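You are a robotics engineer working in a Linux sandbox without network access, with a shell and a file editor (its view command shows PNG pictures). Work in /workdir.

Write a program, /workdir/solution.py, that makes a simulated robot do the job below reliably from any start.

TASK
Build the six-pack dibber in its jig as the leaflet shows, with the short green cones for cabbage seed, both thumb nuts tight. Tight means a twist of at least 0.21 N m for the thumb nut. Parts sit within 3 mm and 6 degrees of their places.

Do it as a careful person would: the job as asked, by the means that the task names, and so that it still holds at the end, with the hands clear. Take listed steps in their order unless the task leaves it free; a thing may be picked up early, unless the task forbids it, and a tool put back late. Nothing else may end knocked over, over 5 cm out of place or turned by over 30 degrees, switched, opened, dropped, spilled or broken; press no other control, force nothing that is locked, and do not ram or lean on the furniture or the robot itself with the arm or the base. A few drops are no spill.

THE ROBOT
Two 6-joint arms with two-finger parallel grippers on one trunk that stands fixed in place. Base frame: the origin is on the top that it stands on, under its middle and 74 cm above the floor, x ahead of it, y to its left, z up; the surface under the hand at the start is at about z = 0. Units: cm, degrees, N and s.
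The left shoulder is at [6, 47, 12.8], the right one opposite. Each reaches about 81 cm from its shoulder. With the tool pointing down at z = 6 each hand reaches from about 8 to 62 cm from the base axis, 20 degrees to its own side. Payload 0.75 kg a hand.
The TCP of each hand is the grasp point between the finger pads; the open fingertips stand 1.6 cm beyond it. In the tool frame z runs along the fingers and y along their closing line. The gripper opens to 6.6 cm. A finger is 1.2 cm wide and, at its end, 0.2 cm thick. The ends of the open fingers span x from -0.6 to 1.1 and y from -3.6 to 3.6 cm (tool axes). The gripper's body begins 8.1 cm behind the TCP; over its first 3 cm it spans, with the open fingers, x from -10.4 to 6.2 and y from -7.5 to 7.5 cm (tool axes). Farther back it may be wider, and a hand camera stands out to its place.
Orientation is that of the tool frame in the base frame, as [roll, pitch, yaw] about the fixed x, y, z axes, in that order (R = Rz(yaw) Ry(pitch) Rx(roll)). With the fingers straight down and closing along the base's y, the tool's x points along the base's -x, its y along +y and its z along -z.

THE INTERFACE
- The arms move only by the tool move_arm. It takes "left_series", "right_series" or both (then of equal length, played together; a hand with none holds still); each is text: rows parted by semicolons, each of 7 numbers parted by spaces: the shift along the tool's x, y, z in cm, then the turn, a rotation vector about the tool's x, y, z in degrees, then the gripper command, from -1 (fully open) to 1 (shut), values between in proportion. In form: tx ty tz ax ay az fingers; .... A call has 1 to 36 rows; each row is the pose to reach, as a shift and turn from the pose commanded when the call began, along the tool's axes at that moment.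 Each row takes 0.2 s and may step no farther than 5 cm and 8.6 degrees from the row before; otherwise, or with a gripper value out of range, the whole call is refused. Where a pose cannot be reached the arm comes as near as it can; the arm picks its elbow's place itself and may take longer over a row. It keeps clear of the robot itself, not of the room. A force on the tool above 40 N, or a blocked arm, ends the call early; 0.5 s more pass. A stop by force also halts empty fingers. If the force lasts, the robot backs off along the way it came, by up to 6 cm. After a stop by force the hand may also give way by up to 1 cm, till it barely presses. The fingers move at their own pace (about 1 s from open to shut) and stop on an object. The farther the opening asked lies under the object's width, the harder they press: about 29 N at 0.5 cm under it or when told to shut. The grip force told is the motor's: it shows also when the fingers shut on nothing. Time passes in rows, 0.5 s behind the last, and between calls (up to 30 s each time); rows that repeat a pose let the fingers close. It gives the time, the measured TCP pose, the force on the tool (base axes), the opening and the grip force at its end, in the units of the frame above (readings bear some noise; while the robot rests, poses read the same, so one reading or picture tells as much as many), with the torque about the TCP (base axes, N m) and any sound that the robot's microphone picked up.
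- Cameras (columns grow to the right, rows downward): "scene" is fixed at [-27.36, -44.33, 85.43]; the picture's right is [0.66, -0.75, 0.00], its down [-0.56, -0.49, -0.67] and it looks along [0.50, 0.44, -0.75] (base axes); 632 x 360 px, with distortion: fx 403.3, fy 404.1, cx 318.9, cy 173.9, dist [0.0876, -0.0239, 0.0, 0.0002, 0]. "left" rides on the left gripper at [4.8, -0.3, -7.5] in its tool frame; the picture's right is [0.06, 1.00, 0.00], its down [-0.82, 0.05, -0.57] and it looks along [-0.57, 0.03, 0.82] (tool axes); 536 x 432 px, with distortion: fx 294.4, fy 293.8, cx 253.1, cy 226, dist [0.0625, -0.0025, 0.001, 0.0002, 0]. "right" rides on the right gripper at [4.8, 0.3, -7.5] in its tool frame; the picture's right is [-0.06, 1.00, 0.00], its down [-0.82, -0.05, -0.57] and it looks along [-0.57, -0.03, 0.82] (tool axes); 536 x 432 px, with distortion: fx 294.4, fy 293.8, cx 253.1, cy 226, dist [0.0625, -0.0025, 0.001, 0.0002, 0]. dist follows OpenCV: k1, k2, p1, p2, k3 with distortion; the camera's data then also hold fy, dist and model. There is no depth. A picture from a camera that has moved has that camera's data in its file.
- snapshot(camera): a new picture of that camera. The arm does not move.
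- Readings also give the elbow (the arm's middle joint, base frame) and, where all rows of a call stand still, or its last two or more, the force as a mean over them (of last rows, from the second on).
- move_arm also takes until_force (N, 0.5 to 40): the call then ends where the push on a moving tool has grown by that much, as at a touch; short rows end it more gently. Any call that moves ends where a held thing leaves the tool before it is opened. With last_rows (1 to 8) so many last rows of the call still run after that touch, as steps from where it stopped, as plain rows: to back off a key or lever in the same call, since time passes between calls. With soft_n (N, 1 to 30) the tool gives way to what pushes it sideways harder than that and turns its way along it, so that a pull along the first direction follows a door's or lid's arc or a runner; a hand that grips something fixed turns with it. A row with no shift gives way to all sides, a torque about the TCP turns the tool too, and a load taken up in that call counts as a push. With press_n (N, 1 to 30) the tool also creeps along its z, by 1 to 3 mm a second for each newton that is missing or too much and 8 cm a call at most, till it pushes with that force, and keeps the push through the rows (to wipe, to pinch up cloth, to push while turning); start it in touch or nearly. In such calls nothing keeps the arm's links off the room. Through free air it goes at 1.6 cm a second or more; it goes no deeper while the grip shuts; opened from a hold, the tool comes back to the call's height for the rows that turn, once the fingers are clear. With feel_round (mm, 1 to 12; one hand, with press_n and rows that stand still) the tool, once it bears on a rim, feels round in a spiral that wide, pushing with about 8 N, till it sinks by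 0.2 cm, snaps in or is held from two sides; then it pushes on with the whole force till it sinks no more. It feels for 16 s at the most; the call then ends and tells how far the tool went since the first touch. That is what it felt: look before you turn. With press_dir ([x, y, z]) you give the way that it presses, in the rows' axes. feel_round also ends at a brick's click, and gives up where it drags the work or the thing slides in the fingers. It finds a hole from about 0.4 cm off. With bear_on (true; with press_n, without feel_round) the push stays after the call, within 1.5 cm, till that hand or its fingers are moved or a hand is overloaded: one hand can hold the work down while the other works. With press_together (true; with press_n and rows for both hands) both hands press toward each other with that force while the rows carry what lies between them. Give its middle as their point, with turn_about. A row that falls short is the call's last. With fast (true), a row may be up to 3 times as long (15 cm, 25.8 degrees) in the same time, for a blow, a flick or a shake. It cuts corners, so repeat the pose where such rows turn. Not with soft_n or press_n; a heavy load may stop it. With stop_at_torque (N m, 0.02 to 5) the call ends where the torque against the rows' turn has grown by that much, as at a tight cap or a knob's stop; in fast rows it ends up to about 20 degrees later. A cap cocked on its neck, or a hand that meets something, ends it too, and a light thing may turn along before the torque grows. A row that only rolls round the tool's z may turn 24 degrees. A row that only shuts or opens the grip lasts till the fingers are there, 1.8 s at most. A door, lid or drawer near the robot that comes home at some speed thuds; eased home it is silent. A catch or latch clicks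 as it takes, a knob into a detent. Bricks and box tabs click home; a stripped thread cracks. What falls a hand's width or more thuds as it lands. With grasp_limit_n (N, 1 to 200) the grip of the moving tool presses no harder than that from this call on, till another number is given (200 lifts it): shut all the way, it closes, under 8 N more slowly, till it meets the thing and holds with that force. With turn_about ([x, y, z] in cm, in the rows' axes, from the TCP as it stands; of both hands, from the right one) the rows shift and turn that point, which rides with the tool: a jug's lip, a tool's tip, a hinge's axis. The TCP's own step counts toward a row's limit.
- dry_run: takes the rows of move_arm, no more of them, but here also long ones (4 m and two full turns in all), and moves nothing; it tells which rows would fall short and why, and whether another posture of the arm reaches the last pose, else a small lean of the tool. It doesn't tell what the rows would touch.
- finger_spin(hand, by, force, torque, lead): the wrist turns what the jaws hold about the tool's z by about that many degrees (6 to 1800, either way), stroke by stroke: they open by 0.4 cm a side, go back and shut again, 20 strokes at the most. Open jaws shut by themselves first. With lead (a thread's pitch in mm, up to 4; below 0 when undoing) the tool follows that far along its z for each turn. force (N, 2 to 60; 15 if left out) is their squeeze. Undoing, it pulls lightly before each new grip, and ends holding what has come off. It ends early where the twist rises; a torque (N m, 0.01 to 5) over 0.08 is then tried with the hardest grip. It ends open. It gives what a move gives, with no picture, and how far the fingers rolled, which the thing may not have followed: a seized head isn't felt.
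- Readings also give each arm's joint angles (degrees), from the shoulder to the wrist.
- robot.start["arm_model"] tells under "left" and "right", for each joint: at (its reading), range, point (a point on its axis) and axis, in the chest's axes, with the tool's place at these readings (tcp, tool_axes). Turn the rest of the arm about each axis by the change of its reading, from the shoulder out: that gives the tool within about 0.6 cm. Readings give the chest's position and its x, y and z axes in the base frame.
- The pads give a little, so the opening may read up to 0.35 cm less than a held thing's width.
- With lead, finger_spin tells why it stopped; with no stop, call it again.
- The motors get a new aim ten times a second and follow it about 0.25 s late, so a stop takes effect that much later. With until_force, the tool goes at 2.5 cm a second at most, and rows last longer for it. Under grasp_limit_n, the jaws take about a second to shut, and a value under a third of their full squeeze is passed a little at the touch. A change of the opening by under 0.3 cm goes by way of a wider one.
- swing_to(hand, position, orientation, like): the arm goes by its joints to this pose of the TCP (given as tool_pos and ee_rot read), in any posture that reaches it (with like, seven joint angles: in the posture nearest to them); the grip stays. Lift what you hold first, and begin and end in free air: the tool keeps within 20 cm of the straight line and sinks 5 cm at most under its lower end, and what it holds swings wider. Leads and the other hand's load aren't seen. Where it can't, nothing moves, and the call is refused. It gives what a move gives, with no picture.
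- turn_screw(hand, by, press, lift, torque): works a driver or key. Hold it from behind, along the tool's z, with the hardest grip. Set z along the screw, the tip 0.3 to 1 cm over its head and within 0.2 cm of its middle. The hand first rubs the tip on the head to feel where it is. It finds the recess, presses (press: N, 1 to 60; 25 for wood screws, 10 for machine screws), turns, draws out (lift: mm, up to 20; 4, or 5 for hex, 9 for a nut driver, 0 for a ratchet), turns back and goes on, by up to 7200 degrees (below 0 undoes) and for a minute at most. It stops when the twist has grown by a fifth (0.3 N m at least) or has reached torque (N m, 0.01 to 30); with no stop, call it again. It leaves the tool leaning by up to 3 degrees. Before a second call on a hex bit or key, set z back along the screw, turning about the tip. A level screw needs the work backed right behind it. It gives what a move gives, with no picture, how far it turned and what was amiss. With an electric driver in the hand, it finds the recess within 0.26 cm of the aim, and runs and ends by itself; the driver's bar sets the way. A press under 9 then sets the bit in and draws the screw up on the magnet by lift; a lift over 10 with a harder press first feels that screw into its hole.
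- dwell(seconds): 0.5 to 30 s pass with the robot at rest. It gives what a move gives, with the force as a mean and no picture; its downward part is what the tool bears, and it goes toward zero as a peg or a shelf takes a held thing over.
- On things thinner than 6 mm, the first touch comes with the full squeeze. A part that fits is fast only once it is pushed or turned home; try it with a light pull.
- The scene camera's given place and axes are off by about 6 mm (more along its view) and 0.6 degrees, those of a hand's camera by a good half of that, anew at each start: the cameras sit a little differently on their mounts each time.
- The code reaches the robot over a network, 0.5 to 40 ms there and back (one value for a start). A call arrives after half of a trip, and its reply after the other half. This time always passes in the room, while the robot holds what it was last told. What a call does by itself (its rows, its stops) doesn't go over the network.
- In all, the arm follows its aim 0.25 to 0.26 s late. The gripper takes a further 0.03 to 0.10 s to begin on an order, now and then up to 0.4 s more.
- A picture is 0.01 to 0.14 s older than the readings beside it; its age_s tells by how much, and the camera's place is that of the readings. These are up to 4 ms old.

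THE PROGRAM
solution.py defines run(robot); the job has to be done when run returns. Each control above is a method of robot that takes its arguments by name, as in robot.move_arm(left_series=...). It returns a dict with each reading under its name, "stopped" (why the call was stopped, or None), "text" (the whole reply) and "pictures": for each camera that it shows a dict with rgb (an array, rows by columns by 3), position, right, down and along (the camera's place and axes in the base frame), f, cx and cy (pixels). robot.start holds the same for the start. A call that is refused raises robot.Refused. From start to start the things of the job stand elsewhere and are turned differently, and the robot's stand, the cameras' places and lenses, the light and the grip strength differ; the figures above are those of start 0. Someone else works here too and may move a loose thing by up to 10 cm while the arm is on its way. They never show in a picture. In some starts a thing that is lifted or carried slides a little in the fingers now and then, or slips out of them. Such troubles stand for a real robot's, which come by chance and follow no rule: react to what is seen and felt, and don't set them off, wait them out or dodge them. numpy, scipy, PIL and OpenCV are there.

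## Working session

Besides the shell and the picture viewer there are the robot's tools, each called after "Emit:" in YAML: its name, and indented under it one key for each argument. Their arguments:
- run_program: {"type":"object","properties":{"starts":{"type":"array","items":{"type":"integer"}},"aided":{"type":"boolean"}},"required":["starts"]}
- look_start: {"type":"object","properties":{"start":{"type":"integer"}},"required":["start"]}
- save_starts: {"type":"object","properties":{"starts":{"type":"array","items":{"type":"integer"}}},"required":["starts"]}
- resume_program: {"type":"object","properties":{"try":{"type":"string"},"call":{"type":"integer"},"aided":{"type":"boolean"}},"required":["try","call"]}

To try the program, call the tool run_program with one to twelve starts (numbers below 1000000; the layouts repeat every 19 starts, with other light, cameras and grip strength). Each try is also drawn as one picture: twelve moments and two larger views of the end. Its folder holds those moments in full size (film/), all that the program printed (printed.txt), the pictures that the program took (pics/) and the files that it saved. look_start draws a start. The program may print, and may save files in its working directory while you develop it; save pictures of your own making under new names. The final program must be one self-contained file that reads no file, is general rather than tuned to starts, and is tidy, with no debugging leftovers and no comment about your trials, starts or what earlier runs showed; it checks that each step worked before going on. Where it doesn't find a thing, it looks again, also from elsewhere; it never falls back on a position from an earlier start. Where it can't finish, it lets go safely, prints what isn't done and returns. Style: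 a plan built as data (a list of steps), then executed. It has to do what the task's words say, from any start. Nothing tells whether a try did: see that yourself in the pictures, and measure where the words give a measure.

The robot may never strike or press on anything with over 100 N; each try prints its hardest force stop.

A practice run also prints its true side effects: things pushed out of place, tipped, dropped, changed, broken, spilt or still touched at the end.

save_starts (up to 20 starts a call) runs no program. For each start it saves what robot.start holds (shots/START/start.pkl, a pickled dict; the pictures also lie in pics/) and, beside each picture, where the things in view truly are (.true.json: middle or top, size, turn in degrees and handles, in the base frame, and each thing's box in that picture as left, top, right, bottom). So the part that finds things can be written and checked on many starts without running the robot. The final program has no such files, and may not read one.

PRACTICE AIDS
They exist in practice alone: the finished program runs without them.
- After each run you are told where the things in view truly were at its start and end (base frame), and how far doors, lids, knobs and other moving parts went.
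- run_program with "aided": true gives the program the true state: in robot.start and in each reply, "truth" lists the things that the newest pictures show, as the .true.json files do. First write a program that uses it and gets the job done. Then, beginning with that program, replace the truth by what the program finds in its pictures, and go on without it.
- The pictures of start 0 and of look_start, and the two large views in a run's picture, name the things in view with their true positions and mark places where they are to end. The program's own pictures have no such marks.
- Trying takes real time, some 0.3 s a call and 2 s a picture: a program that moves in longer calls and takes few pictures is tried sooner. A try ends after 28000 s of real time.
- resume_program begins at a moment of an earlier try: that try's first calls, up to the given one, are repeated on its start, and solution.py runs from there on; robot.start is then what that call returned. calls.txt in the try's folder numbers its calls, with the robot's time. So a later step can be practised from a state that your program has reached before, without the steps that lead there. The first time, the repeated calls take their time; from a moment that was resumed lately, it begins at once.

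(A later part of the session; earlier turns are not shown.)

Emit:
run_program:
  starts: [24,25,26,27,28,29,30,31,34,35,36,37]
  aided: true

```text
start 24: the program ran to its end; ended at 1638 s after 1068 calls; force stops 0; side effects: none; picture: runs/024_start24/film.png
truly, at the start (base frame, cm): short cone middle [26.2, 3.1, 2.0], turned -178.0 degrees; short cone middle [40.8, 36.9, 2.0], turned -48.0 degrees; short cone middle [35.6, 36.2, 2.0], turned -22.0 degrees; short cone middle [25.1, -1.0, 2.0], turned -125.0 degrees; short cone middle [43.4, 10.0, 2.0], turned 150.0 degrees; keeper plate middle [12.1, -21.8, 0.6], turned -35.0 degrees; dibber handle middle [48.4, -39.3, 1.0], turned -179.0 degrees; spacer middle [26.0, -8.7, 2.0], turned 30.0 degrees; spacer middle [50.3, -31.0, 2.0], turned -174.0 degrees; thumb nut middle [23.1, 1.7, 0.9], turned -12.0 degrees; thumb nut middle [30.7, 1.7, 0.9], turned 141.0 degrees; dibber plate middle [40.0, -5.0, 9.7], turned -90.0 degrees; long cone middle [35.6, 24.3, 4.1], turned -90.0 degrees; cone block middle [38.0, 22.0, 3.1], turned -90.0 degrees; long cone middle [40.4, 28.9, 4.1], turned -90.0 degrees; leaflet middle [61.8, 4.5, 13.3], turned -78.0 degrees
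truly, at the end (base frame, cm): keeper plate middle [39.9, -4.9, 7.3], turned 89.0 degrees; dibber handle middle [40.0, -5.0, 12.9], turned -91.0 degrees; spacer middle [40.1, 2.4, 9.9], turned 56.0 degrees; spacer middle [39.9, -12.4, 9.9], turned -82.0 degrees; thumb nut middle [40.1, 2.4, 14.8], turned 108.0 degrees; thumb nut middle [39.9, -12.4, 14.7], turned 7.0 degrees; long cone middle [40.4, 28.9, 4.1], turned -90.0 degrees; long cone middle [35.6, 24.3, 4.1], turned -90.0 degrees; cone block middle [38.0, 22.0, 3.1], turned -90.0 degrees
12 w 3.08 z 14.00 idle 0.01
  [836] turn 78 0.14 w 3.08 z 14.00 idle 0.01
  [840] turn 83 0.10 w 3.08 z 14.00 idle 0.01
  [844] turn 88 0.10 w 3.04 z 14.00 idle 0.01
  [848] turn 93 0.13 w 3.01 z 14.00 idle 0.01
  [852] turn 98 0.17 w 3.01 z 14.00 idle 0.01
  [856] turn 103 0.11 w 3.01 z 14.00 idle 0.01
  [860] turn 108 0.18 w 3.01 z 14.00 idle 0.01
  [864] turn 113 0.12 w 3.01 z 14.00 idle 0.01
  [868] turn 118 0.20 w 3.01 z 14.00 idle 0.01
  [881] turn 6 0.21 w 3.08 z 13.96 idle -0.02
  [885] turn 11 0.26 w 3.08 z 13.96 idle -0.02
[887] thumb nut [40.27  2.48 14.86] 0 left tilt -13 cost 135.0 seat 1 
   before 0.88 [-0.04  0.15 -0.    0.    0.    0.  ]
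   before 0.9 [ 0.04 -0.07 -0.    0.    0.    0.  ]
  [904] turn 6 0.21 w 3.01 z 13.96 idle 0.01
  [908] turn 14 0.19 w 3.01 z 13.96 idle 0.01
  [912] turn 26 0.21 w 3.01 z 13.96 idle 0.01
  [916] turn 42 0.28 w 3.01 z 13.96 idle 0.01
  [920] turn 52 0.29 w 3.01 z 13.96 idle 0.01
  [924] turn 64 0.31 w 3.01 z 13.96 idle 0.01
  [928] turn 75 0.29 w 3.01 z 13.96 idle 0.01
  [941] turn 6 0.20 w 3.04 z 13.94 idle -0.01
  [945] turn 14 0.27 w 3.01 z 13.94 idle -0.01
  [949] turn 26 0.36 w 3.01 z 13.94 idle -0.01
  [953] turn 32 0.36 w 3.01 z 13.94 idle -0.01
  [957] turn 39 0.33 w 3.01 z 13.94 idle -0.01
  [961] turn 45 0.41 w 3.01 z 13.94 idle -0.01
  [965] turn 50 0.35 w 3.01 z 13.94 idle -0.01
  [969] turn 55 0.33 w 3.01 z 13.94 idle -0.01
  [973] turn 60 0.44 w 3.01 z 13.94 idle -0.01
  [977] turn 65 0.42 w 3.01 z 13.94 idle -0.01
  [981] turn 70 0.43 w 3.01 z 13.94 idle -0.01
  [992] turn 6 0.24 w 3.01 z 13.91 idle 0.00
  [996] turn 14 0.34 w 3.01 z 13.91 idle 0.00
  [1000] turn 22 0.48 w 3.04 z 13.91 idle 0.00
[1002] thumb nut [ 40.27 -12.33  14.8 ] 0 right tilt 0 cost 330.0 seat 0 
   before 0.8 [ 0.   -0.16 -0.    0.    0.   -0.  ]
   before 0.86 [ 0.02  0.03 -0.    0.    0.   -0.  ]
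  [1017] turn 6 0.13 w 3.01 z 13.90 idle -0.00
  [1021] turn 21 0.37 w 3.08 z 13.90 idle -0.00
  [1025] turn 26 0.19 w 3.08 z 13.90 idle -0.00
  [1029] turn 31 0.15 w 3.04 z 13.90 idle -0.00
  [1033] turn 36 0.09 w 3.01 z 13.90 idle -0.00
  [1037] turn 41 0.32 w 3.01 z 13.90 idle -0.00
  [1041] turn 46 0.52 w 3.04 z 13.90 idle -0.00
[1043] thumb nut [40.26  2.55 14.81] 0 left tilt -13 cost 135.0 seat 1 
   before 0.88 [ 0.   -0.03 -0.    0.    0.    0.  ]
   before 0.85 [ 0.01  0.01 -0.    0.    0.    0.  ]
  [1060] turn 6 0.12 w 3.04 z 13.91 idle -0.01
  [1064] turn 21 0.45 w 3.04 z 13.91 idle -0.01
DONE
calls 1068 cpu 38

start 25: the program ran to its end; ended at 1747 s after 1157 calls; force stops 0; side effects: none; picture: runs/024_start25/film.png
truly, at the start (base frame, cm): short cone middle [20.8, 33.3, 2.0], turned 92.0 degrees; short cone middle [38.2, 36.5, 2.0], turned 82.0 degrees; short cone middle [10.4, 10.7, 2.0], turned 14.0 degrees; short cone middle [36.1, 19.3, 2.0], turned 46.0 degrees; short cone middle [16.8, 25.3, 2.0], turned -36.0 degrees; short cone middle [41.8, 3.9, 2.0], turned 28.0 degrees; keeper plate middle [12.8, -28.3, 0.6], turned 111.0 degrees; dibber handle middle [11.5, -13.1, 1.0], turned 15.0 degrees; spacer middle [40.4, 17.1, 2.0], turned -64.0 degrees; spacer middle [22.6, -27.0, 2.0], turned -56.0 degrees; thumb nut middle [15.5, 35.8, 0.9], turned -10.0 degrees; thumb nut middle [10.2, 7.3, 0.9], turned -25.0 degrees; dibber plate middle [30.0, 5.0, 9.7], turned -90.0 degrees; long cone middle [25.6, 34.3, 4.1], turned -90.0 degrees; cone block middle [28.0, 32.0, 3.1], turned -90.0 degrees; long cone middle [30.4, 38.9, 4.1], turned -90.0 degrees
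truly, at the end (base frame, cm): short cone middle [27.9, 1.0, 4.7], turned -13.0 degrees; short cone middle [27.9, 5.1, 4.7], turned 42.0 degrees; short cone middle [32.1, 9.0, 4.7], turned 106.0 degrees; short cone middle [28.1, 9.2, 4.7], turned -46.0 degrees; keeper plate middle [30.0, 5.1, 7.3], turned -91.0 degrees; dibber handle middle [30.0, 5.1, 12.9], turned 89.0 degrees; spacer middle [30.1, 12.5, 9.9], turned -174.0 degrees; spacer middle [29.9, -2.3, 9.9], turned 28.0 degrees; thumb nut middle [30.1, 12.4, 14.8], turned -159.0 degrees; thumb nut middle [29.9, -2.4, 14.8], turned 55.0 degrees; long cone middle [30.4, 38.9, 4.1], turned -90.0 degrees; long cone middle [25.6, 34.3, 4.1], turned -90.0 degrees; cone block middle [28.0, 32.0, 3.1], turned -90.0 degrees

   before 0.76 [-0.06 -0.   -0.    0.    0.    0.  ]
  [924] turn 6 0.12 w 3.09 z 13.90 idle 0.03
  [928] turn 21 0.17 w 3.09 z 13.90 idle 0.03
  [932] turn 31 0.14 w 3.09 z 13.90 idle 0.03
  [936] turn 45 0.17 w 3.09 z 13.90 idle 0.03
  [940] turn 64 0.17 w 3.09 z 13.90 idle 0.03
  [944] turn 74 0.15 w 3.09 z 13.90 idle 0.03
  [948] turn 88 0.18 w 3.09 z 13.90 idle 0.03
  [958] turn 6 0.19 w 3.09 z 13.90 idle -0.01
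  [962] turn 14 0.20 w 3.09 z 13.90 idle -0.01
  [966] turn 26 0.26 w 3.09 z 13.90 idle -0.01
  [970] turn 39 0.25 w 3.09 z 13.90 idle -0.01
  [974] turn 51 0.26 w 3.09 z 13.90 idle -0.01
  [978] turn 64 0.25 w 3.09 z 13.90 idle -0.01
  [982] turn 76 0.24 w 3.09 z 13.90 idle -0.01
  [995] turn 6 0.23 w 3.03 z 13.90 idle -0.00
  [999] turn 14 0.28 w 3.03 z 13.90 idle -0.00
  [1003] turn 25 0.29 w 3.03 z 13.90 idle -0.00
  [1007] turn 34 0.28 w 3.03 z 13.90 idle -0.00
  [1011] turn 44 0.28 w 3.03 z 13.90 idle -0.00
  [1015] turn 54 0.30 w 3.03 z 13.90 idle -0.00
  [1019] turn 63 0.33 w 3.03 z 13.90 idle -0.00
  [1023] turn 70 0.32 w 3.03 z 13.90 idle -0.00
  [1034] turn 6 0.19 w 3.03 z 13.90 idle 0.00
  [1038] turn 14 0.27 w 2.99 z 13.90 idle 0.00
  [1042] turn 26 0.26 w 2.99 z 13.90 idle 0.00
  [1046] turn 38 0.30 w 2.99 z 13.90 idle 0.00
  [1050] turn 47 0.32 w 2.99 z 13.90 idle 0.00
  [1054] turn 55 0.37 w 2.99 z 13.90 idle 0.00
  [1058] turn 60 0.37 w 2.99 z 13.90 idle 0.00
  [1062] turn 65 0.36 w 2.99 z 13.90 idle 0.00
  [1066] turn 70 0.41 w 2.99 z 13.90 idle 0.00
  [1077] turn 6 0.27 w 3.03 z 13.90 idle -0.04
  [1081] turn 14 0.34 w 2.99 z 13.90 idle -0.04
  [1085] turn 20 0.42 w 2.99 z 13.90 idle -0.04
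[1087] thumb nut [30.04 -2.63 14.8 ] 0 right tilt 0 cost 330.0 seat 0 
   before 0.76 [ 0.08 -0.07 -0.    0.    0.    0.  ]
   before 0.87 [-0.02 -0.03 -0.    0.    0.    0.  ]
  [1103] turn 6 0.31 w 3.03 z 13.90 idle 0.02
  [1107] turn 14 0.65 w 3.03 z 13.90 idle 0.02
[1109] thumb nut [30.09 12.34 14.8 ] 0 left tilt 0 cost 315.0 seat 1 
   before 0.6 [-0.05 -0.07 -0.    0.    0.    0.  ]
   before 0.78 [-0.07  0.01 -0.    0.    0.    0.  ]
  [1125] turn 6 0.34 w 3.09 z 13.90 idle -0.03
  [1129] turn 11 0.28 w 3.06 z 13.90 idle -0.03
  [1133] turn 16 0.21 w 3.03 z 13.90 idle -0.03
  [1137] turn 22 0.32 w 3.03 z 13.90 idle -0.03
  [1141] turn 27 0.40 w 2.99 z 13.90 idle -0.03
  [1145] turn 32 0.40 w 3.03 z 13.90 idle -0.03
  [1149] turn 37 0.37 w 3.03 z 13.90 idle -0.03
  [1153] turn 42 0.42 w 3.03 z 13.90 idle -0.03
DONE
calls 1157 cpu 44

start 26: the program ran to its end; ended at 1090 s after 562 calls; force stops 0; side effects: none; picture: runs/024_start26/film.png
truly, at the start (base frame, cm): short cone middle [38.1, 28.3, 2.0], turned 126.0 degrees; short cone middle [22.0, -7.4, 2.0], turned 50.0 degrees; short cone middle [20.6, -15.3, 2.0], turned -5.0 degrees; short cone middle [21.0, 26.5, 2.0], turned 91.0 degrees; short cone middle [18.5, 7.7, 2.0], turned -88.0 degrees; short cone middle [39.0, 17.9, 2.0], turned 26.0 degrees; keeper plate middle [17.0, -29.3, 0.6], turned -59.0 degrees; dibber handle middle [28.9, -32.6, 1.0], turned -98.0 degrees; spacer middle [47.2, -27.2, 2.0], turned 43.0 degrees; spacer middle [60.3, -29.5, 2.0], turned -126.0 degrees; thumb nut middle [46.3, -7.4, 0.9], turned -24.0 degrees; thumb nut middle [46.7, -20.9, 0.9], turned -178.0 degrees; dibber plate middle [30.0, -5.0, 9.7], turned -90.0 degrees; long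 cone middle [25.6, 24.3, 4.1], turned -90.0 degrees; cone block middle [28.0, 22.0, 3.1], turned -90.0 degrees; long cone middle [30.4, 28.9, 4.1], turned -90.0 degrees
truly, at the end (base frame, cm): short cone middle [28.1, -0.8, 4.7], turned 169.0 degrees; short cone middle [32.1, -4.9, 4.7], turned 97.0 degrees; short cone middle [32.2, -9.0, 4.7], turned -113.0 degrees; short cone middle [28.1, -9.0, 4.7], turned 15.0 degrees; short cone middle [32.1, -0.8, 4.7], turned -31.0 degrees; short cone middle [28.1, -4.9, 4.7], turned -50.0 degrees; keeper plate middle [30.1, -4.9, 14.1], turned -90.0 degrees; dibber handle middle [28.9, -32.6, 1.0], turned -98.0 degrees; spacer middle [47.2, -27.2, 2.0], turned 43.0 degrees; spacer middle [60.3, -29.5, 2.0], turned -126.0 degrees; thumb nut middle [46.3, -7.4, 0.9], turned -24.0 degrees; thumb nut middle [46.7, -20.9, 0.9], turned -178.0 degrees; long cone middle [30.4, 28.9, 4.1], turned -90.0 degrees; leaflet middle [59.8, -3.1, 13.3], turned -90.0 degrees; long cone middle [25.6, 24.3, 4.1], turned -90.0 degrees; dibber plate middle [30.1, -5.0, 9.7], turned -90.0 degrees
dle', 28.5, -33.0, 1.0, 0), ('thumb ', 46.4, -21.5, 0.8, 0), ('thumb ', 46.3, -8.0, 0.8, 0)]
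  [316] parts leaflet True block [28.45 21.69] [('spacer', 46.8, -27.8, 1.9, 0), ('spacer', 59.9, -30.3, 1.9, 0), ('handle', 28.5, -33.0, 1.0, 0), ('thumb ', 46.4, -21.5, 0.8, 0), ('thumb ', 46.3, -8.0, 0.8, 0)]
Setback in 'lay the keeper plate on the cones': the keeper plate is not in its place
  [351] parts leaflet True block [28.45 21.69] [('spacer', 46.8, -27.8, 1.9, 0), ('spacer', 59.9, -30.3, 1.9, 0), ('handle', 28.5, -33.0, 1.0, 0), ('thumb ', 46.4, -21.5, 0.8, 0), ('thumb ', 46.3, -8.0, 0.8, 0)]
Setback in 'lay the keeper plate on the cones': a keeper plate is not to be seen
  [387] parts leaflet True block [28.45 21.69] [('spacer', 46.8, -27.8, 1.9, 0), ('spacer', 59.9, -30.3, 1.9, 0), ('handle', 28.5, -33.0, 1.0, 0), ('thumb ', 46.4, -21.5, 0.8, 0), ('thumb ', 46.3, -8.0, 0.8, 0)]
Setback in 'lay the keeper plate on the cones': a keeper plate is not to be seen
  [421] parts leaflet True block [28.45 21.69] [('spacer', 46.8, -27.8, 1.9, 0), ('spacer', 59.9, -30.3, 1.9, 0), ('handle', 28.5, -33.0, 1.0, 0), ('thumb ', 46.4, -21.5, 0.8, 0), ('thumb ', 46.3, -8.0, 0.8, 0)]
Setback in 'lay the keeper plate on the cones': a keeper plate is not to be seen
  [455] parts leaflet True block [28.45 21.69] [('spacer', 46.8, -27.8, 1.9, 0), ('spacer', 59.9, -30.3, 1.9, 0), ('handle', 28.5, -33.0, 1.0, 0), ('thumb ', 46.4, -21.5, 0.8, 0), ('thumb ', 46.3, -8.0, 0.8, 0)]
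Setback in 'lay the keeper plate on the cones': a keeper plate is not to be seen
  [491] parts leaflet True block [28.45 21.69] [('spacer', 46.8, -27.8, 1.9, 0), ('spacer', 59.9, -30.3, 1.9, 0), ('handle', 28.5, -33.0, 1.0, 0), ('thumb ', 46.4, -21.5, 0.8, 0), ('thumb ', 46.3, -8.0, 0.8, 0)]
Setback in 'lay the keeper plate on the cones': a keeper plate is not to be seen
  [527] parts leaflet True block [28.45 21.69] [('spacer', 46.8, -27.8, 1.9, 0), ('spacer', 59.9, -30.3, 1.9, 0), ('handle', 28.5, -33.0, 1.0, 0), ('thumb ', 46.4, -21.5, 0.8, 0), ('thumb ', 46.3, -8.0, 0.8, 0)]
Setback in 'lay the keeper plate on the cones': a keeper plate is not to be seen
  [562] parts leaflet True block [28.45 21.69] [('spacer', 46.8, -27.8, 1.9, 0), ('spacer', 59.9, -30.3, 1.9, 0), ('handle', 28.5, -33.0, 1.0, 0), ('thumb ', 46.4, -21.5, 0.8, 0), ('thumb ', 46.3, -8.0, 0.8, 0)]
Setback in 'lay the keeper plate on the cones': a keeper plate is not to be seen
GAVE UP lay the keeper plate on the cones
calls 562 cpu 50

start 27: the program ran to its end; ended at 1371 s after 729 calls; force stops 0; side effects: none; picture: runs/024_start27/film.png
truly, at the start (base frame, cm): short cone middle [14.5, 29.2, 2.0], turned -72.0 degrees; short cone middle [32.5, 11.7, 1.4], turned 80.0 degrees; short cone middle [36.4, 9.9, 2.0], turned -45.0 degrees; short cone middle [20.9, 14.2, 2.0], turned 18.0 degrees; short cone middle [31.6, 18.1, 2.0], turned 81.0 degrees; short cone middle [22.0, -12.1, 2.0], turned 73.0 degrees; keeper plate middle [17.8, -25.6, 0.6], turned -85.0 degrees; dibber handle middle [35.4, -11.5, 1.0], turned 96.0 degrees; spacer middle [30.8, -34.7, 2.0], turned 127.0 degrees; spacer middle [26.8, -18.2, 2.0], turned 48.0 degrees; thumb nut middle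 [32.0, -26.8, 0.9], turned -170.0 degrees; thumb nut middle [8.1, -19.7, 0.9], turned -31.0 degrees; dibber plate middle [25.0, 0.0, 9.7], turned -90.0 degrees; long cone middle [25.1, 30.5, 4.1], turned -81.0 degrees; cone block middle [27.8, 28.6, 3.1], turned -81.0 degrees; leaflet middle [53.0, 2.5, 13.3], turned -82.0 degrees
truly, at the end (base frame, cm): short cone middle [23.0, 4.2, 4.7], turned -136.0 degrees; short cone middle [23.0, 0.1, 4.7], turned -87.0 degrees; short cone middle [23.0, -3.9, 4.7], turned 35.0 degrees; keeper plate middle [25.1, 0.1, 7.3], turned -91.0 degrees; dibber handle middle [25.0, 0.0, 12.9], turned 89.0 degrees; spacer middle [24.9, -7.3, 9.9], turned -143.0 degrees; spacer middle [25.1, 7.5, 9.9], turned 43.0 degrees; thumb nut middle [24.9, -7.3, 14.8], turned 33.0 degrees; thumb nut middle [25.1, 7.5, 14.8], turned 29.0 degrees; long cone middle [29.2, 35.8, 4.1], turned -81.0 degrees; long cone middle [25.1, 30.5, 4.1], turned -81.0 degrees; cone block middle [27.8, 28.6, 3.1], turned -81.0 degrees
d pose is now the measured one []
  [496] turn 6 0.17 w 3.07 z 13.90 idle 0.00
[498] thumb nut [25.51  7.62 15.55] 0 left tilt 0 cost 315.0 seat 1 
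   before 0.75 [-0.04 -0.01 -0.    0.    0.    0.  ]
   before 0.8 [-0.01 -0.04 -0.    0.    0.    0.  ]
  [508] spin 315 z 14.65 [25.35  7.8  16.64]
  [517] spin 315 z 14.54 [25.32  7.77 16.71]
  [523] spin 315 z 14.43 [25.35  7.74 16.6 ]
  [529] spin 315 z 14.32 [25.31  7.77 16.45]
  [535] spin 315 z 14.21 [25.34  7.73 16.33]
  [546] turn 6 0.08 w 3.07 z 14.10 idle -0.02
  [550] turn 21 0.08 w 3.07 z 14.10 idle -0.02
  [554] turn 58 0.08 w 3.07 z 14.10 idle -0.02
  [558] turn 152 0.07 w 3.07 z 14.10 idle -0.02
  [562] turn 272 0.08 w 3.07 z 14.10 idle -0.02
  [566] turn 315 0.10 w 3.07 z 14.10 idle -0.02
  [574] move_arm: stopped in row 3 (left hand): the torque grew by the amount asked; the commanded pose is now the measured one []
  [587] turn 6 0.09 w 3.07 z 13.99 idle -0.01
  [591] turn 21 0.11 w 3.07 z 13.99 idle -0.01
  [595] turn 58 0.11 w 3.07 z 13.99 idle -0.01
  [596] move_arm: stopped in row 9 (left hand): the torque grew by the amount asked; the commanded pose is now the measured one []
  [607] turn 6 0.14 w 3.00 z 13.95 idle 0.02
  [611] turn 21 0.19 w 3.00 z 13.95 idle 0.02
[613] thumb nut [25.56  7.57 14.85] 0 left tilt 0 cost 315.0 seat 1 
   before 0.71 [-0.01  0.02 -0.    0.    0.    0.  ]
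   before 0.69 [-0.03  0.03 -0.    0.    0.    0.  ]
  [627] turn 6 0.20 w 3.07 z 13.95 idle -0.02
  [631] turn 14 0.25 w 3.07 z 13.95 idle -0.02
  [635] turn 26 0.24 w 3.07 z 13.95 idle -0.02
  [639] turn 39 0.27 w 3.07 z 13.95 idle -0.02
  [643] turn 51 0.30 w 3.07 z 13.95 idle -0.02
  [647] turn 60 0.38 w 3.07 z 13.95 idle -0.02
  [651] turn 65 0.32 w 3.07 z 13.95 idle -0.02
  [655] turn 70 0.22 w 3.04 z 13.95 idle -0.02
  [668] turn 6 0.27 w 3.07 z 13.93 idle -0.01
  [672] turn 14 0.23 w 3.04 z 13.93 idle -0.01
  [676] turn 25 0.50 w 3.07 z 13.93 idle -0.01
[678] thumb nut [25.48 -7.19 14.8 ] 0 right tilt 0 cost 315.0 seat 0 
   before 0.82 [ 0.08 -0.02 -0.    0.    0.    0.  ]
   before 0.81 [-0.02  0.08 -0.    0.    0.    0.  ]
  [695] turn 6 0.47 w 3.04 z 13.90 idle 0.01
[697] thumb nut [25.51  7.54 14.83] 0 left tilt 0 cost 315.0 seat 1 
   before 0.71 [ 0.02 -0.05 -0.    0.    0.    0.  ]
   before 0.67 [-0.02  0.02 -0.    0.    0.    0.  ]
  [716] turn 6 0.27 w 3.07 z 13.93 idle 0.01
  [720] turn 14 0.18 w 3.00 z 13.93 idle 0.01
  [724] turn 26 0.54 w 3.04 z 13.93 idle 0.01
DONE
calls 729 cpu 94

start 28: the program ran to its end; ended at 416 s after 224 calls; force stops 0; side effects: none; picture: runs/024_start28/film.png
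truly, at the start (base frame, cm): short cone middle [35.1, 10.3, 2.0], turned -137.0 degrees; short cone middle [47.8, 29.4, 2.0], turned 167.0 degrees; short cone middle [51.4, 17.6, 2.0], turned 3.0 degrees; short cone middle [26.0, 12.7, 2.0], turned -60.0 degrees; short cone middle [27.5, 24.1, 2.0], turned 115.0 degrees; short cone middle [36.1, 35.1, 2.0], turned -107.0 degrees; keeper plate middle [21.5, -15.9, 0.6], turned 128.0 degrees; dibber handle middle [29.1, -40.8, 1.0], turned -163.0 degrees; spacer middle [40.5, -31.6, 2.0], turned -65.0 degrees; spacer middle [48.5, -0.9, 2.0], turned -37.0 degrees; thumb nut middle [50.3, -20.2, 0.9], turned -148.0 degrees; thumb nut middle [43.1, -23.0, 0.9], turned 115.0 degrees; dibber plate middle [40.0, -5.0, 9.7], turned -90.0 degrees; long cone middle [35.6, 26.8, 4.1], turned -88.0 degrees; cone block middle [38.1, 24.5, 3.1], turned -88.0 degrees; long cone middle [40.3, 31.5, 4.1], turned -88.0 degrees
truly, at the end (base frame, cm): short cone middle [37.9, -1.0, 4.7], turned -135.0 degrees; short cone middle [41.9, -9.2, 4.7], turned 15.0 degrees; short cone middle [37.9, -5.0, 4.7], turned -170.0 degrees; short cone middle [37.9, -9.1, 4.7], turned -91.0 degrees; keeper plate middle [21.5, -15.9, 0.6], turned 128.0 degrees; dibber handle middle [29.1, -40.8, 1.0], turned -163.0 degrees; spacer middle [40.5, -31.6, 2.0], turned -65.0 degrees; thumb nut middle [50.3, -20.2, 0.9], turned -148.0 degrees; thumb nut middle [43.1, -23.0, 0.9], turned 115.0 degrees; dibber plate middle [39.9, -5.1, 9.7], turned -90.0 degrees; leaflet middle [64.6, -11.9, 13.3], turned -92.0 degrees; cone block middle [38.1, 24.5, 3.1], turned -88.0 degrees; long cone middle [35.6, 26.7, 4.1], turned -88.0 degrees
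 0.95 [0.02 0.03 0.   0.   0.   0.  ]
   before 0.88 [0.02 0.02 0.   0.   0.   0.  ]
   held 0.93 [ 0.05  0.02 -0.    0.   -0.   -0.  ]
   held 1.0 [-0.01  0.    0.    0.    0.    0.  ]
   held 1.0 [-0.   -0.01 -0.   -0.   -0.   -0.  ]
  [164] down 2.2 lag 0.23
  [165] down 0.4 lag 0.09
   placed 0.95 [ 0.01 -0.08 -0.16  0.33 -0.1  -0.  ]
[168] short cone [36.09 34.66  2.  ] 0 left tilt -30 cost 1.2 seat 4 
   before 0.95 [-0.05  0.07  0.    0.    0.    0.  ]
   before 0.96 [0.02 0.03 0.   0.   0.   0.  ]
   held 1.0 [ 0.01 -0.02  0.    0.    0.    0.  ]
   held 1.0 [ 0.01  0.    0.   -0.   -0.   -0.  ]
   held 0.98 [-0.02  0.01 -0.    0.    0.    0.  ]
  [191] down 2.2 lag -0.19
  [192] down 0.4 lag -0.24
   placed 0.92 [-0.02  0.05 -0.19  0.08 -0.17 -0.  ]
[195] short cone [51.39 17.14  1.89] 0 left tilt -35 cost 1.9 seat 1 
   before 0.88 [0.04 0.08 0.   0.   0.   0.  ]
   before 0.99 [-0.03  0.01  0.    0.    0.    0.  ]
   held 1.0 [-0.08  0.03  0.    0.    0.   -0.  ]
   held 1.0 [-0.01  0.01 -0.    0.   -0.    0.  ]
   held 1.0 [-0.02 -0.01 -0.   -0.   -0.   -0.  ]
  [220] down 2.2 lag 0.21
  [221] down 0.4 lag 0.16
   placed 0.98 [-0.13  0.06 -0.22  0.13 -0.42 -0.  ]
[224] short cone [45.11 20.71  0.79] 77 left tilt -75 cost inf seat 0 
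Traceback (most recent call last):
  File "solution.py", line 1631, in run
    if not carry_out(tap, b, PLAN[STEP]):
           ~~~~~~~~~^^^^^^^^^^^^^^^^^^^^
  File "solution.py", line 1540, in carry_out
    step.action(bench, *step.arguments)
    ~~~~~~~~~~~^^^^^^^^^^^^^^^^^^^^^^^^
  File "solution.py", line 1489, in fit_all
    bench.search(carry.part, carry.part.middle)
    ~~~~~~~~~~~~^^^^^^^^^^^^^^^^^^^^^^^^^^^^^^^
  File "solution.py", line 1156, in search
    self.review(views)
    ~~~~~~~~~~~^^^^^^^
  File "solution.py", line 1135, in review
    self.block = find_block(views, self.hiding(), self.jig, known)
                 ~~~~~~~~~~^^^^^^^^^^^^^^^^^^^^^^^^^^^^^^^^^^^^^^^
  File "solution.py", line 640, in find_block
    if known is not None and fit(views, BLOCK_CONTOURS, known, (0.1, 0.1, 0, 0, 0, 1), solids)[1] > 0.3:
                             ~~~^^^^^^^^^^^^^^^^^^^^^^^^^^^^^^^^^^^^^^^^^^^^^^^^^^^^^^^^^^^^^^
  File "solution.py", line 362, in fit
    x = solve(errors, x, traces, 0.2 * reach)
  File "solution.py", line 342, in solve
    share = np.concatenate([np.full(len(t.points), min(1, 25 / max(len(t.points), 1))) for t in traces])
ValueError: need at least one array to concatenate
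calls 224 cpu 48

start 29: the program ran to its end; ended at 1229 s after 609 calls; force stops 0; side effects: none; picture: runs/024_start29/film.png
truly, at the start (base frame, cm): short cone middle [22.0, 27.8, 2.0], turned 18.0 degrees; short cone middle [27.8, 33.2, 2.0], turned -44.0 degrees; short cone middle [35.2, 7.7, 2.0], turned -3.0 degrees; short cone middle [46.3, 15.1, 2.0], turned 35.0 degrees; short cone middle [18.9, 16.5, 2.0], turned 120.0 degrees; short cone middle [25.2, 17.6, 2.0], turned -100.0 degrees; keeper plate middle [23.0, -34.4, 0.6], turned 156.0 degrees; dibber handle middle [44.3, -29.1, 1.0], turned -99.0 degrees; spacer middle [46.4, -13.5, 2.0], turned -68.0 degrees; spacer middle [19.6, -12.7, 2.0], turned -41.0 degrees; thumb nut middle [12.9, -9.2, 0.9], turned -75.0 degrees; thumb nut middle [26.7, -48.3, 0.9], turned 166.0 degrees; long cone middle [35.3, 18.4, 4.1], turned -67.0 degrees; cone block middle [38.4, 17.2, 3.1], turned -67.0 degrees; dibber plate middle [35.0, -10.0, 9.7], turned -90.0 degrees; long cone middle [38.0, 24.5, 4.1], turned -67.0 degrees
truly, at the end (base frame, cm): short cone middle [33.0, -14.2, 4.7], turned 31.0 degrees; short cone middle [33.0, -9.9, 4.7], turned 120.0 degrees; short cone middle [37.1, -14.1, 4.7], turned 165.0 degrees; short cone middle [33.0, -5.9, 4.7], turned -173.0 degrees; short cone middle [37.1, -5.8, 4.7], turned 135.0 degrees; short cone middle [37.1, -10.0, 4.7], turned 2.0 degrees; keeper plate middle [35.0, -9.9, 14.1], turned -90.0 degrees; dibber handle middle [44.3, -29.1, 1.0], turned -99.0 degrees; spacer middle [46.4, -13.5, 2.0], turned -68.0 degrees; spacer middle [19.6, -12.7, 2.0], turned -41.0 degrees; thumb nut middle [12.9, -9.2, 0.9],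 turned -75.0 degrees; thumb nut middle [26.7, -48.3, 0.9], turned 166.0 degrees; dibber plate middle [35.1, -10.0, 9.7], turned -90.0 degrees; leaflet middle [63.1, -15.5, 13.3], turned -95.0 degrees; long cone middle [38.0, 24.5, 4.1], turned -67.0 degrees; long cone middle [35.3, 18.4, 4.1], turned -67.0 degrees
dle', 44.6, -29.0, 0.9, 0), ('thumb ', 13.1, -9.2, 0.9, 0), ('thumb ', 27.1, -48.3, 0.9, 0)]
  [364] parts leaflet True block [38.8  17.06] [('spacer', 19.8, -12.7, 1.9, 0), ('handle', 44.6, -29.0, 0.9, 0), ('thumb ', 13.1, -9.2, 0.9, 0), ('thumb ', 27.1, -48.3, 0.9, 0), ('spacer', 46.6, -13.4, 1.9, 0)]
Setback in 'lay the keeper plate on the cones': the keeper plate is not in its place
  [398] parts leaflet True block [38.8  17.06] [('spacer', 19.8, -12.7, 1.9, 0), ('handle', 44.6, -29.0, 0.9, 0), ('thumb ', 13.1, -9.2, 0.9, 0), ('thumb ', 27.1, -48.3, 0.9, 0), ('spacer', 46.6, -13.4, 1.9, 0)]
Setback in 'lay the keeper plate on the cones': a keeper plate is not to be seen
  [433] parts leaflet True block [38.8  17.06] [('spacer', 19.8, -12.7, 1.9, 0), ('handle', 44.6, -29.0, 0.9, 0), ('thumb ', 13.1, -9.2, 0.9, 0), ('thumb ', 27.1, -48.3, 0.9, 0), ('spacer', 46.6, -13.4, 1.9, 0)]
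Setback in 'lay the keeper plate on the cones': a keeper plate is not to be seen
  [469] parts leaflet True block [38.8  17.06] [('spacer', 19.8, -12.7, 1.9, 0), ('handle', 44.6, -29.0, 0.9, 0), ('thumb ', 13.1, -9.2, 0.9, 0), ('thumb ', 27.1, -48.3, 0.9, 0), ('spacer', 46.6, -13.4, 1.9, 0)]
Setback in 'lay the keeper plate on the cones': a keeper plate is not to be seen
  [505] parts leaflet True block [38.8  17.06] [('spacer', 19.8, -12.7, 1.9, 0), ('handle', 44.6, -29.0, 0.9, 0), ('thumb ', 13.1, -9.2, 0.9, 0), ('thumb ', 27.1, -48.3, 0.9, 0), ('spacer', 46.6, -13.4, 1.9, 0)]
Setback in 'lay the keeper plate on the cones': a keeper plate is not to be seen
  [540] parts leaflet True block [38.8  17.06] [('spacer', 19.8, -12.7, 1.9, 0), ('handle', 44.6, -29.0, 0.9, 0), ('thumb ', 13.1, -9.2, 0.9, 0), ('thumb ', 27.1, -48.3, 0.9, 0), ('spacer', 46.6, -13.4, 1.9, 0)]
Setback in 'lay the keeper plate on the cones': a keeper plate is not to be seen
  [575] parts leaflet True block [38.8  17.06] [('spacer', 19.8, -12.7, 1.9, 0), ('handle', 44.6, -29.0, 0.9, 0), ('thumb ', 13.1, -9.2, 0.9, 0), ('thumb ', 27.1, -48.3, 0.9, 0), ('spacer', 46.6, -13.4, 1.9, 0)]
Setback in 'lay the keeper plate on the cones': a keeper plate is not to be seen
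  [609] parts leaflet True block [38.8  17.06] [('spacer', 19.8, -12.7, 1.9, 0), ('handle', 44.6, -29.0, 0.9, 0), ('thumb ', 13.1, -9.2, 0.9, 0), ('thumb ', 27.1, -48.3, 0.9, 0), ('spacer', 46.6, -13.4, 1.9, 0)]
Setback in 'lay the keeper plate on the cones': a keeper plate is not to be seen
GAVE UP lay the keeper plate on the cones
calls 609 cpu 73

start 30: the program ran to its end; ended at 1161 s after 577 calls; force stops 0; side effects: none; picture: runs/024_start30/film.png
truly, at the start (base frame, cm): short cone middle [42.0, 26.3, 2.0], turned -43.0 degrees; short cone middle [46.2, -2.9, 2.0], turned 86.0 degrees; short cone middle [24.3, -24.3, 0.8], turned 46.0 degrees; short cone middle [43.1, 19.3, 2.0], turned -123.0 degrees; short cone middle [20.1, 19.4, 2.0], turned -98.0 degrees; short cone middle [23.6, 14.7, 2.0], turned 52.0 degrees; keeper plate middle [44.8, -35.0, 0.6], turned 90.0 degrees; dibber handle middle [30.8, -36.7, 1.0], turned -104.0 degrees; spacer middle [13.8, -17.7, 2.0], turned 129.0 degrees; spacer middle [42.6, -7.4, 2.0], turned 55.0 degrees; thumb nut middle [45.3, 8.9, 0.9], turned -17.0 degrees; thumb nut middle [5.6, -29.0, 0.9], turned -17.0 degrees; long cone middle [30.6, 19.3, 4.1], turned -90.0 degrees; cone block middle [33.0, 17.0, 3.1], turned -90.0 degrees; long cone middle [35.4, 23.9, 4.1], turned -90.0 degrees; dibber plate middle [35.0, -10.0, 9.7], turned -90.0 degrees
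truly, at the end (base frame, cm): short cone middle [33.0, -5.9, 4.7], turned 135.0 degrees; short cone middle [37.1, -10.0, 4.7], turned 90.0 degrees; short cone middle [37.2, -14.1, 4.7], turned -88.0 degrees; short cone middle [33.1, -10.1, 4.7], turned 10.0 degrees; short cone middle [33.1, -14.1, 4.7], turned -175.0 degrees; short cone middle [37.1, -6.0, 4.7], turned 48.0 degrees; keeper plate middle [35.1, -9.9, 14.1], turned 90.0 degrees; dibber handle middle [30.8, -36.7, 1.0], turned -104.0 degrees; spacer middle [13.8, -17.7, 2.0], turned 129.0 degrees; spacer middle [42.6, -7.4, 2.0], turned 55.0 degrees; thumb nut middle [45.3, 8.9, 0.9], turned -17.0 degrees; thumb nut middle [5.6, -29.0, 0.9], turned -17.0 degrees; dibber plate middle [35.1, -10.0, 9.7], turned -90.0 degrees; long cone middle [35.4, 23.9, 4.1], turned -90.0 degrees; long cone middle [30.6, 19.3, 4.1], turned -90.0 degrees; leaflet middle [64.3, -12.5, 13.3], turned -84.0 degrees
ock [33.09 16.9 ] [('spacer', 13.9, -17.9, 2.0, 0), ('handle', 30.9, -36.9, 0.9, 0), ('thumb ', 5.6, -29.2, 0.9, 0)]
  [331] parts leaflet True block [33.09 16.9 ] [('spacer', 13.9, -17.9, 2.0, 0), ('handle', 30.9, -36.9, 0.9, 0), ('thumb ', 5.6, -29.2, 0.9, 0), ('spacer', 42.6, -7.6, 1.9, 0), ('thumb ', 45.4, 8.7, 0.9, 0)]
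Setback in 'lay the keeper plate on the cones': the keeper plate is not in its place
  [366] parts leaflet True block [33.09 16.9 ] [('spacer', 13.9, -17.9, 2.0, 0), ('handle', 30.9, -36.9, 0.9, 0), ('thumb ', 5.6, -29.2, 0.9, 0), ('spacer', 42.6, -7.6, 1.9, 0), ('thumb ', 45.4, 8.7, 0.9, 0)]
Setback in 'lay the keeper plate on the cones': a keeper plate is not to be seen
  [402] parts leaflet True block [33.09 16.9 ] [('spacer', 13.9, -17.9, 2.0, 0), ('handle', 30.9, -36.9, 0.9, 0), ('thumb ', 5.6, -29.2, 0.9, 0), ('spacer', 42.6, -7.6, 1.9, 0), ('thumb ', 45.4, 8.7, 0.9, 0)]
Setback in 'lay the keeper plate on the cones': a keeper plate is not to be seen
  [437] parts leaflet True block [33.09 16.9 ] [('spacer', 13.9, -17.9, 2.0, 0), ('handle', 30.9, -36.9, 0.9, 0), ('thumb ', 5.6, -29.2, 0.9, 0), ('spacer', 42.6, -7.6, 1.9, 0), ('thumb ', 45.4, 8.7, 0.9, 0)]
Setback in 'lay the keeper plate on the cones': a keeper plate is not to be seen
  [472] parts leaflet True block [33.09 16.9 ] [('spacer', 13.9, -17.9, 2.0, 0), ('handle', 30.9, -36.9, 0.9, 0), ('thumb ', 5.6, -29.2, 0.9, 0), ('spacer', 42.6, -7.6, 1.9, 0), ('thumb ', 45.4, 8.7, 0.9, 0)]
Setback in 'lay the keeper plate on the cones': a keeper plate is not to be seen
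  [506] parts leaflet True block [33.09 16.9 ] [('spacer', 13.9, -17.9, 2.0, 0), ('handle', 30.9, -36.9, 0.9, 0), ('thumb ', 5.6, -29.2, 0.9, 0), ('spacer', 42.6, -7.6, 1.9, 0), ('thumb ', 45.4, 8.7, 0.9, 0)]
Setback in 'lay the keeper plate on the cones': a keeper plate is not to be seen
  [542] parts leaflet True block [33.09 16.9 ] [('spacer', 13.9, -17.9, 2.0, 0), ('handle', 30.9, -36.9, 0.9, 0), ('thumb ', 5.6, -29.2, 0.9, 0), ('spacer', 42.6, -7.6, 1.9, 0), ('thumb ', 45.4, 8.7, 0.9, 0)]
Setback in 'lay the keeper plate on the cones': a keeper plate is not to be seen
  [577] parts leaflet True block [33.09 16.9 ] [('spacer', 13.9, -17.9, 2.0, 0), ('handle', 30.9, -36.9, 0.9, 0), ('thumb ', 5.6, -29.2, 0.9, 0), ('spacer', 42.6, -7.6, 1.9, 0), ('thumb ', 45.4, 8.7, 0.9, 0)]
Setback in 'lay the keeper plate on the cones': a keeper plate is not to be seen
GAVE UP lay the keeper plate on the cones
calls 577 cpu 55

start 31: the program ran to its end; ended at 1042 s after 532 calls; force stops 0; side effects: none; picture: runs/024_start31/film.png
truly, at the start (base frame, cm): short cone middle [31.5, 34.1, 2.0], turned 157.0 degrees; short cone middle [50.2, 21.3, 2.0], turned 94.0 degrees; short cone middle [28.2, 12.3, 2.0], turned -121.0 degrees; short cone middle [32.1, -4.3, 2.0], turned -145.0 degrees; short cone middle [30.5, 20.9, 2.0], turned 115.0 degrees; short cone middle [46.7, 11.6, 2.0], turned 51.0 degrees; keeper plate middle [31.8, -29.5, 0.6], turned 82.0 degrees; dibber handle middle [39.9, -35.4, 1.0], turned -91.0 degrees; spacer middle [14.0, -24.0, 2.0], turned -15.0 degrees; thumb nut middle [49.0, 18.8, 0.9], turned 57.0 degrees; thumb nut middle [24.3, -11.3, 0.9], turned -176.0 degrees; dibber plate middle [40.0, -5.0, 9.7], turned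 -90.0 degrees; long cone middle [34.9, 25.2, 4.1], turned -92.0 degrees; cone block middle [37.2, 22.8, 3.1], turned -92.0 degrees; long cone middle [39.8, 29.6, 4.1], turned -92.0 degrees; leaflet middle [66.7, -7.5, 13.3], turned -88.0 degrees
truly, at the end (base frame, cm): short cone middle [38.0, -5.0, 4.7], turned 144.0 degrees; short cone middle [42.1, -9.2, 4.7], turned 97.0 degrees; short cone middle [42.1, -0.8, 4.7], turned -105.0 degrees; short cone middle [42.2, -5.0, 4.7], turned -37.0 degrees; short cone middle [38.0, -9.1, 4.7], turned 51.0 degrees; short cone middle [38.1, -0.9, 4.7], turned 115.0 degrees; keeper plate middle [40.2, -5.0, 13.3], turned -90.0 degrees; dibber handle middle [39.9, -35.4, 1.0], turned -91.0 degrees; spacer middle [53.1, -6.9, 2.0], turned 47.0 degrees; spacer middle [14.0, -24.0, 2.0], turned -15.0 degrees; thumb nut middle [49.0, 18.8, 0.9], turned 57.0 degrees; thumb nut middle [24.3, -11.3, 0.9], turned -176.0 degrees; dibber plate middle [40.1, -5.0, 9.7], turned -90.0 degrees; long cone middle [39.8, 29.6, 4.1], turned -92.0 degrees; long cone middle [34.9, 25.2, 4.1], turned -92.0 degrees; cone block middle [37.2, 22.8, 3.1], turned -92.0 degrees
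0.11
  [273] down 4.8 lag 1.37
   placed 0.38 [ 0.    0.39  0.07 -0.12  0.04 -0.43]
  [276] the keeper plate is not in its place
   placed 0.13 [-0.02  0.06  0.21  1.02  5.07  0.21]
  [290] parts leaflet True block [36.88 23.  ] [('spacer', 52.8, -6.5, 1.9, 0), ('spacer', 13.9, -24.0, 2.0, 0), ('handle', 40.0, -35.1, 1.0, 0), ('thumb ', 24.2, -11.2, 0.9, 0), ('thumb ', 48.5, 19.1, 0.9, 0)]
  [325] parts leaflet True block [36.88 23.  ] [('spacer', 52.8, -6.5, 1.9, 0), ('spacer', 13.9, -24.0, 2.0, 0), ('handle', 40.0, -35.1, 1.0, 0), ('thumb ', 24.2, -11.2, 0.9, 0), ('thumb ', 48.5, 19.1, 0.9, 0)]
Setback in 'lay the keeper plate on the cones': the keeper plate is not in its place
  [360] parts leaflet True block [36.88 23.  ] [('spacer', 52.8, -6.5, 1.9, 0), ('spacer', 13.9, -24.0, 2.0, 0), ('handle', 40.0, -35.1, 1.0, 0), ('thumb ', 24.2, -11.2, 0.9, 0), ('thumb ', 48.5, 19.1, 0.9, 0)]
Setback in 'lay the keeper plate on the cones': a keeper plate is not to be seen
  [395] parts leaflet True block [36.88 23.  ] [('spacer', 52.8, -6.5, 1.9, 0), ('spacer', 13.9, -24.0, 2.0, 0), ('handle', 40.0, -35.1, 1.0, 0), ('thumb ', 24.2, -11.2, 0.9, 0), ('thumb ', 48.5, 19.1, 0.9, 0)]
Setback in 'lay the keeper plate on the cones': a keeper plate is not to be seen
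  [429] parts leaflet True block [36.88 23.  ] [('spacer', 52.8, -6.5, 1.9, 0), ('spacer', 13.9, -24.0, 2.0, 0), ('handle', 40.0, -35.1, 1.0, 0), ('thumb ', 24.2, -11.2, 0.9, 0), ('thumb ', 48.5, 19.1, 0.9, 0)]
Setback in 'lay the keeper plate on the cones': a keeper plate is not to be seen
  [464] parts leaflet True block [36.88 23.  ] [('spacer', 52.8, -6.5, 1.9, 0), ('spacer', 13.9, -24.0, 2.0, 0), ('handle', 40.0, -35.1, 1.0, 0), ('thumb ', 24.2, -11.2, 0.9, 0), ('thumb ', 48.5, 19.1, 0.9, 0)]
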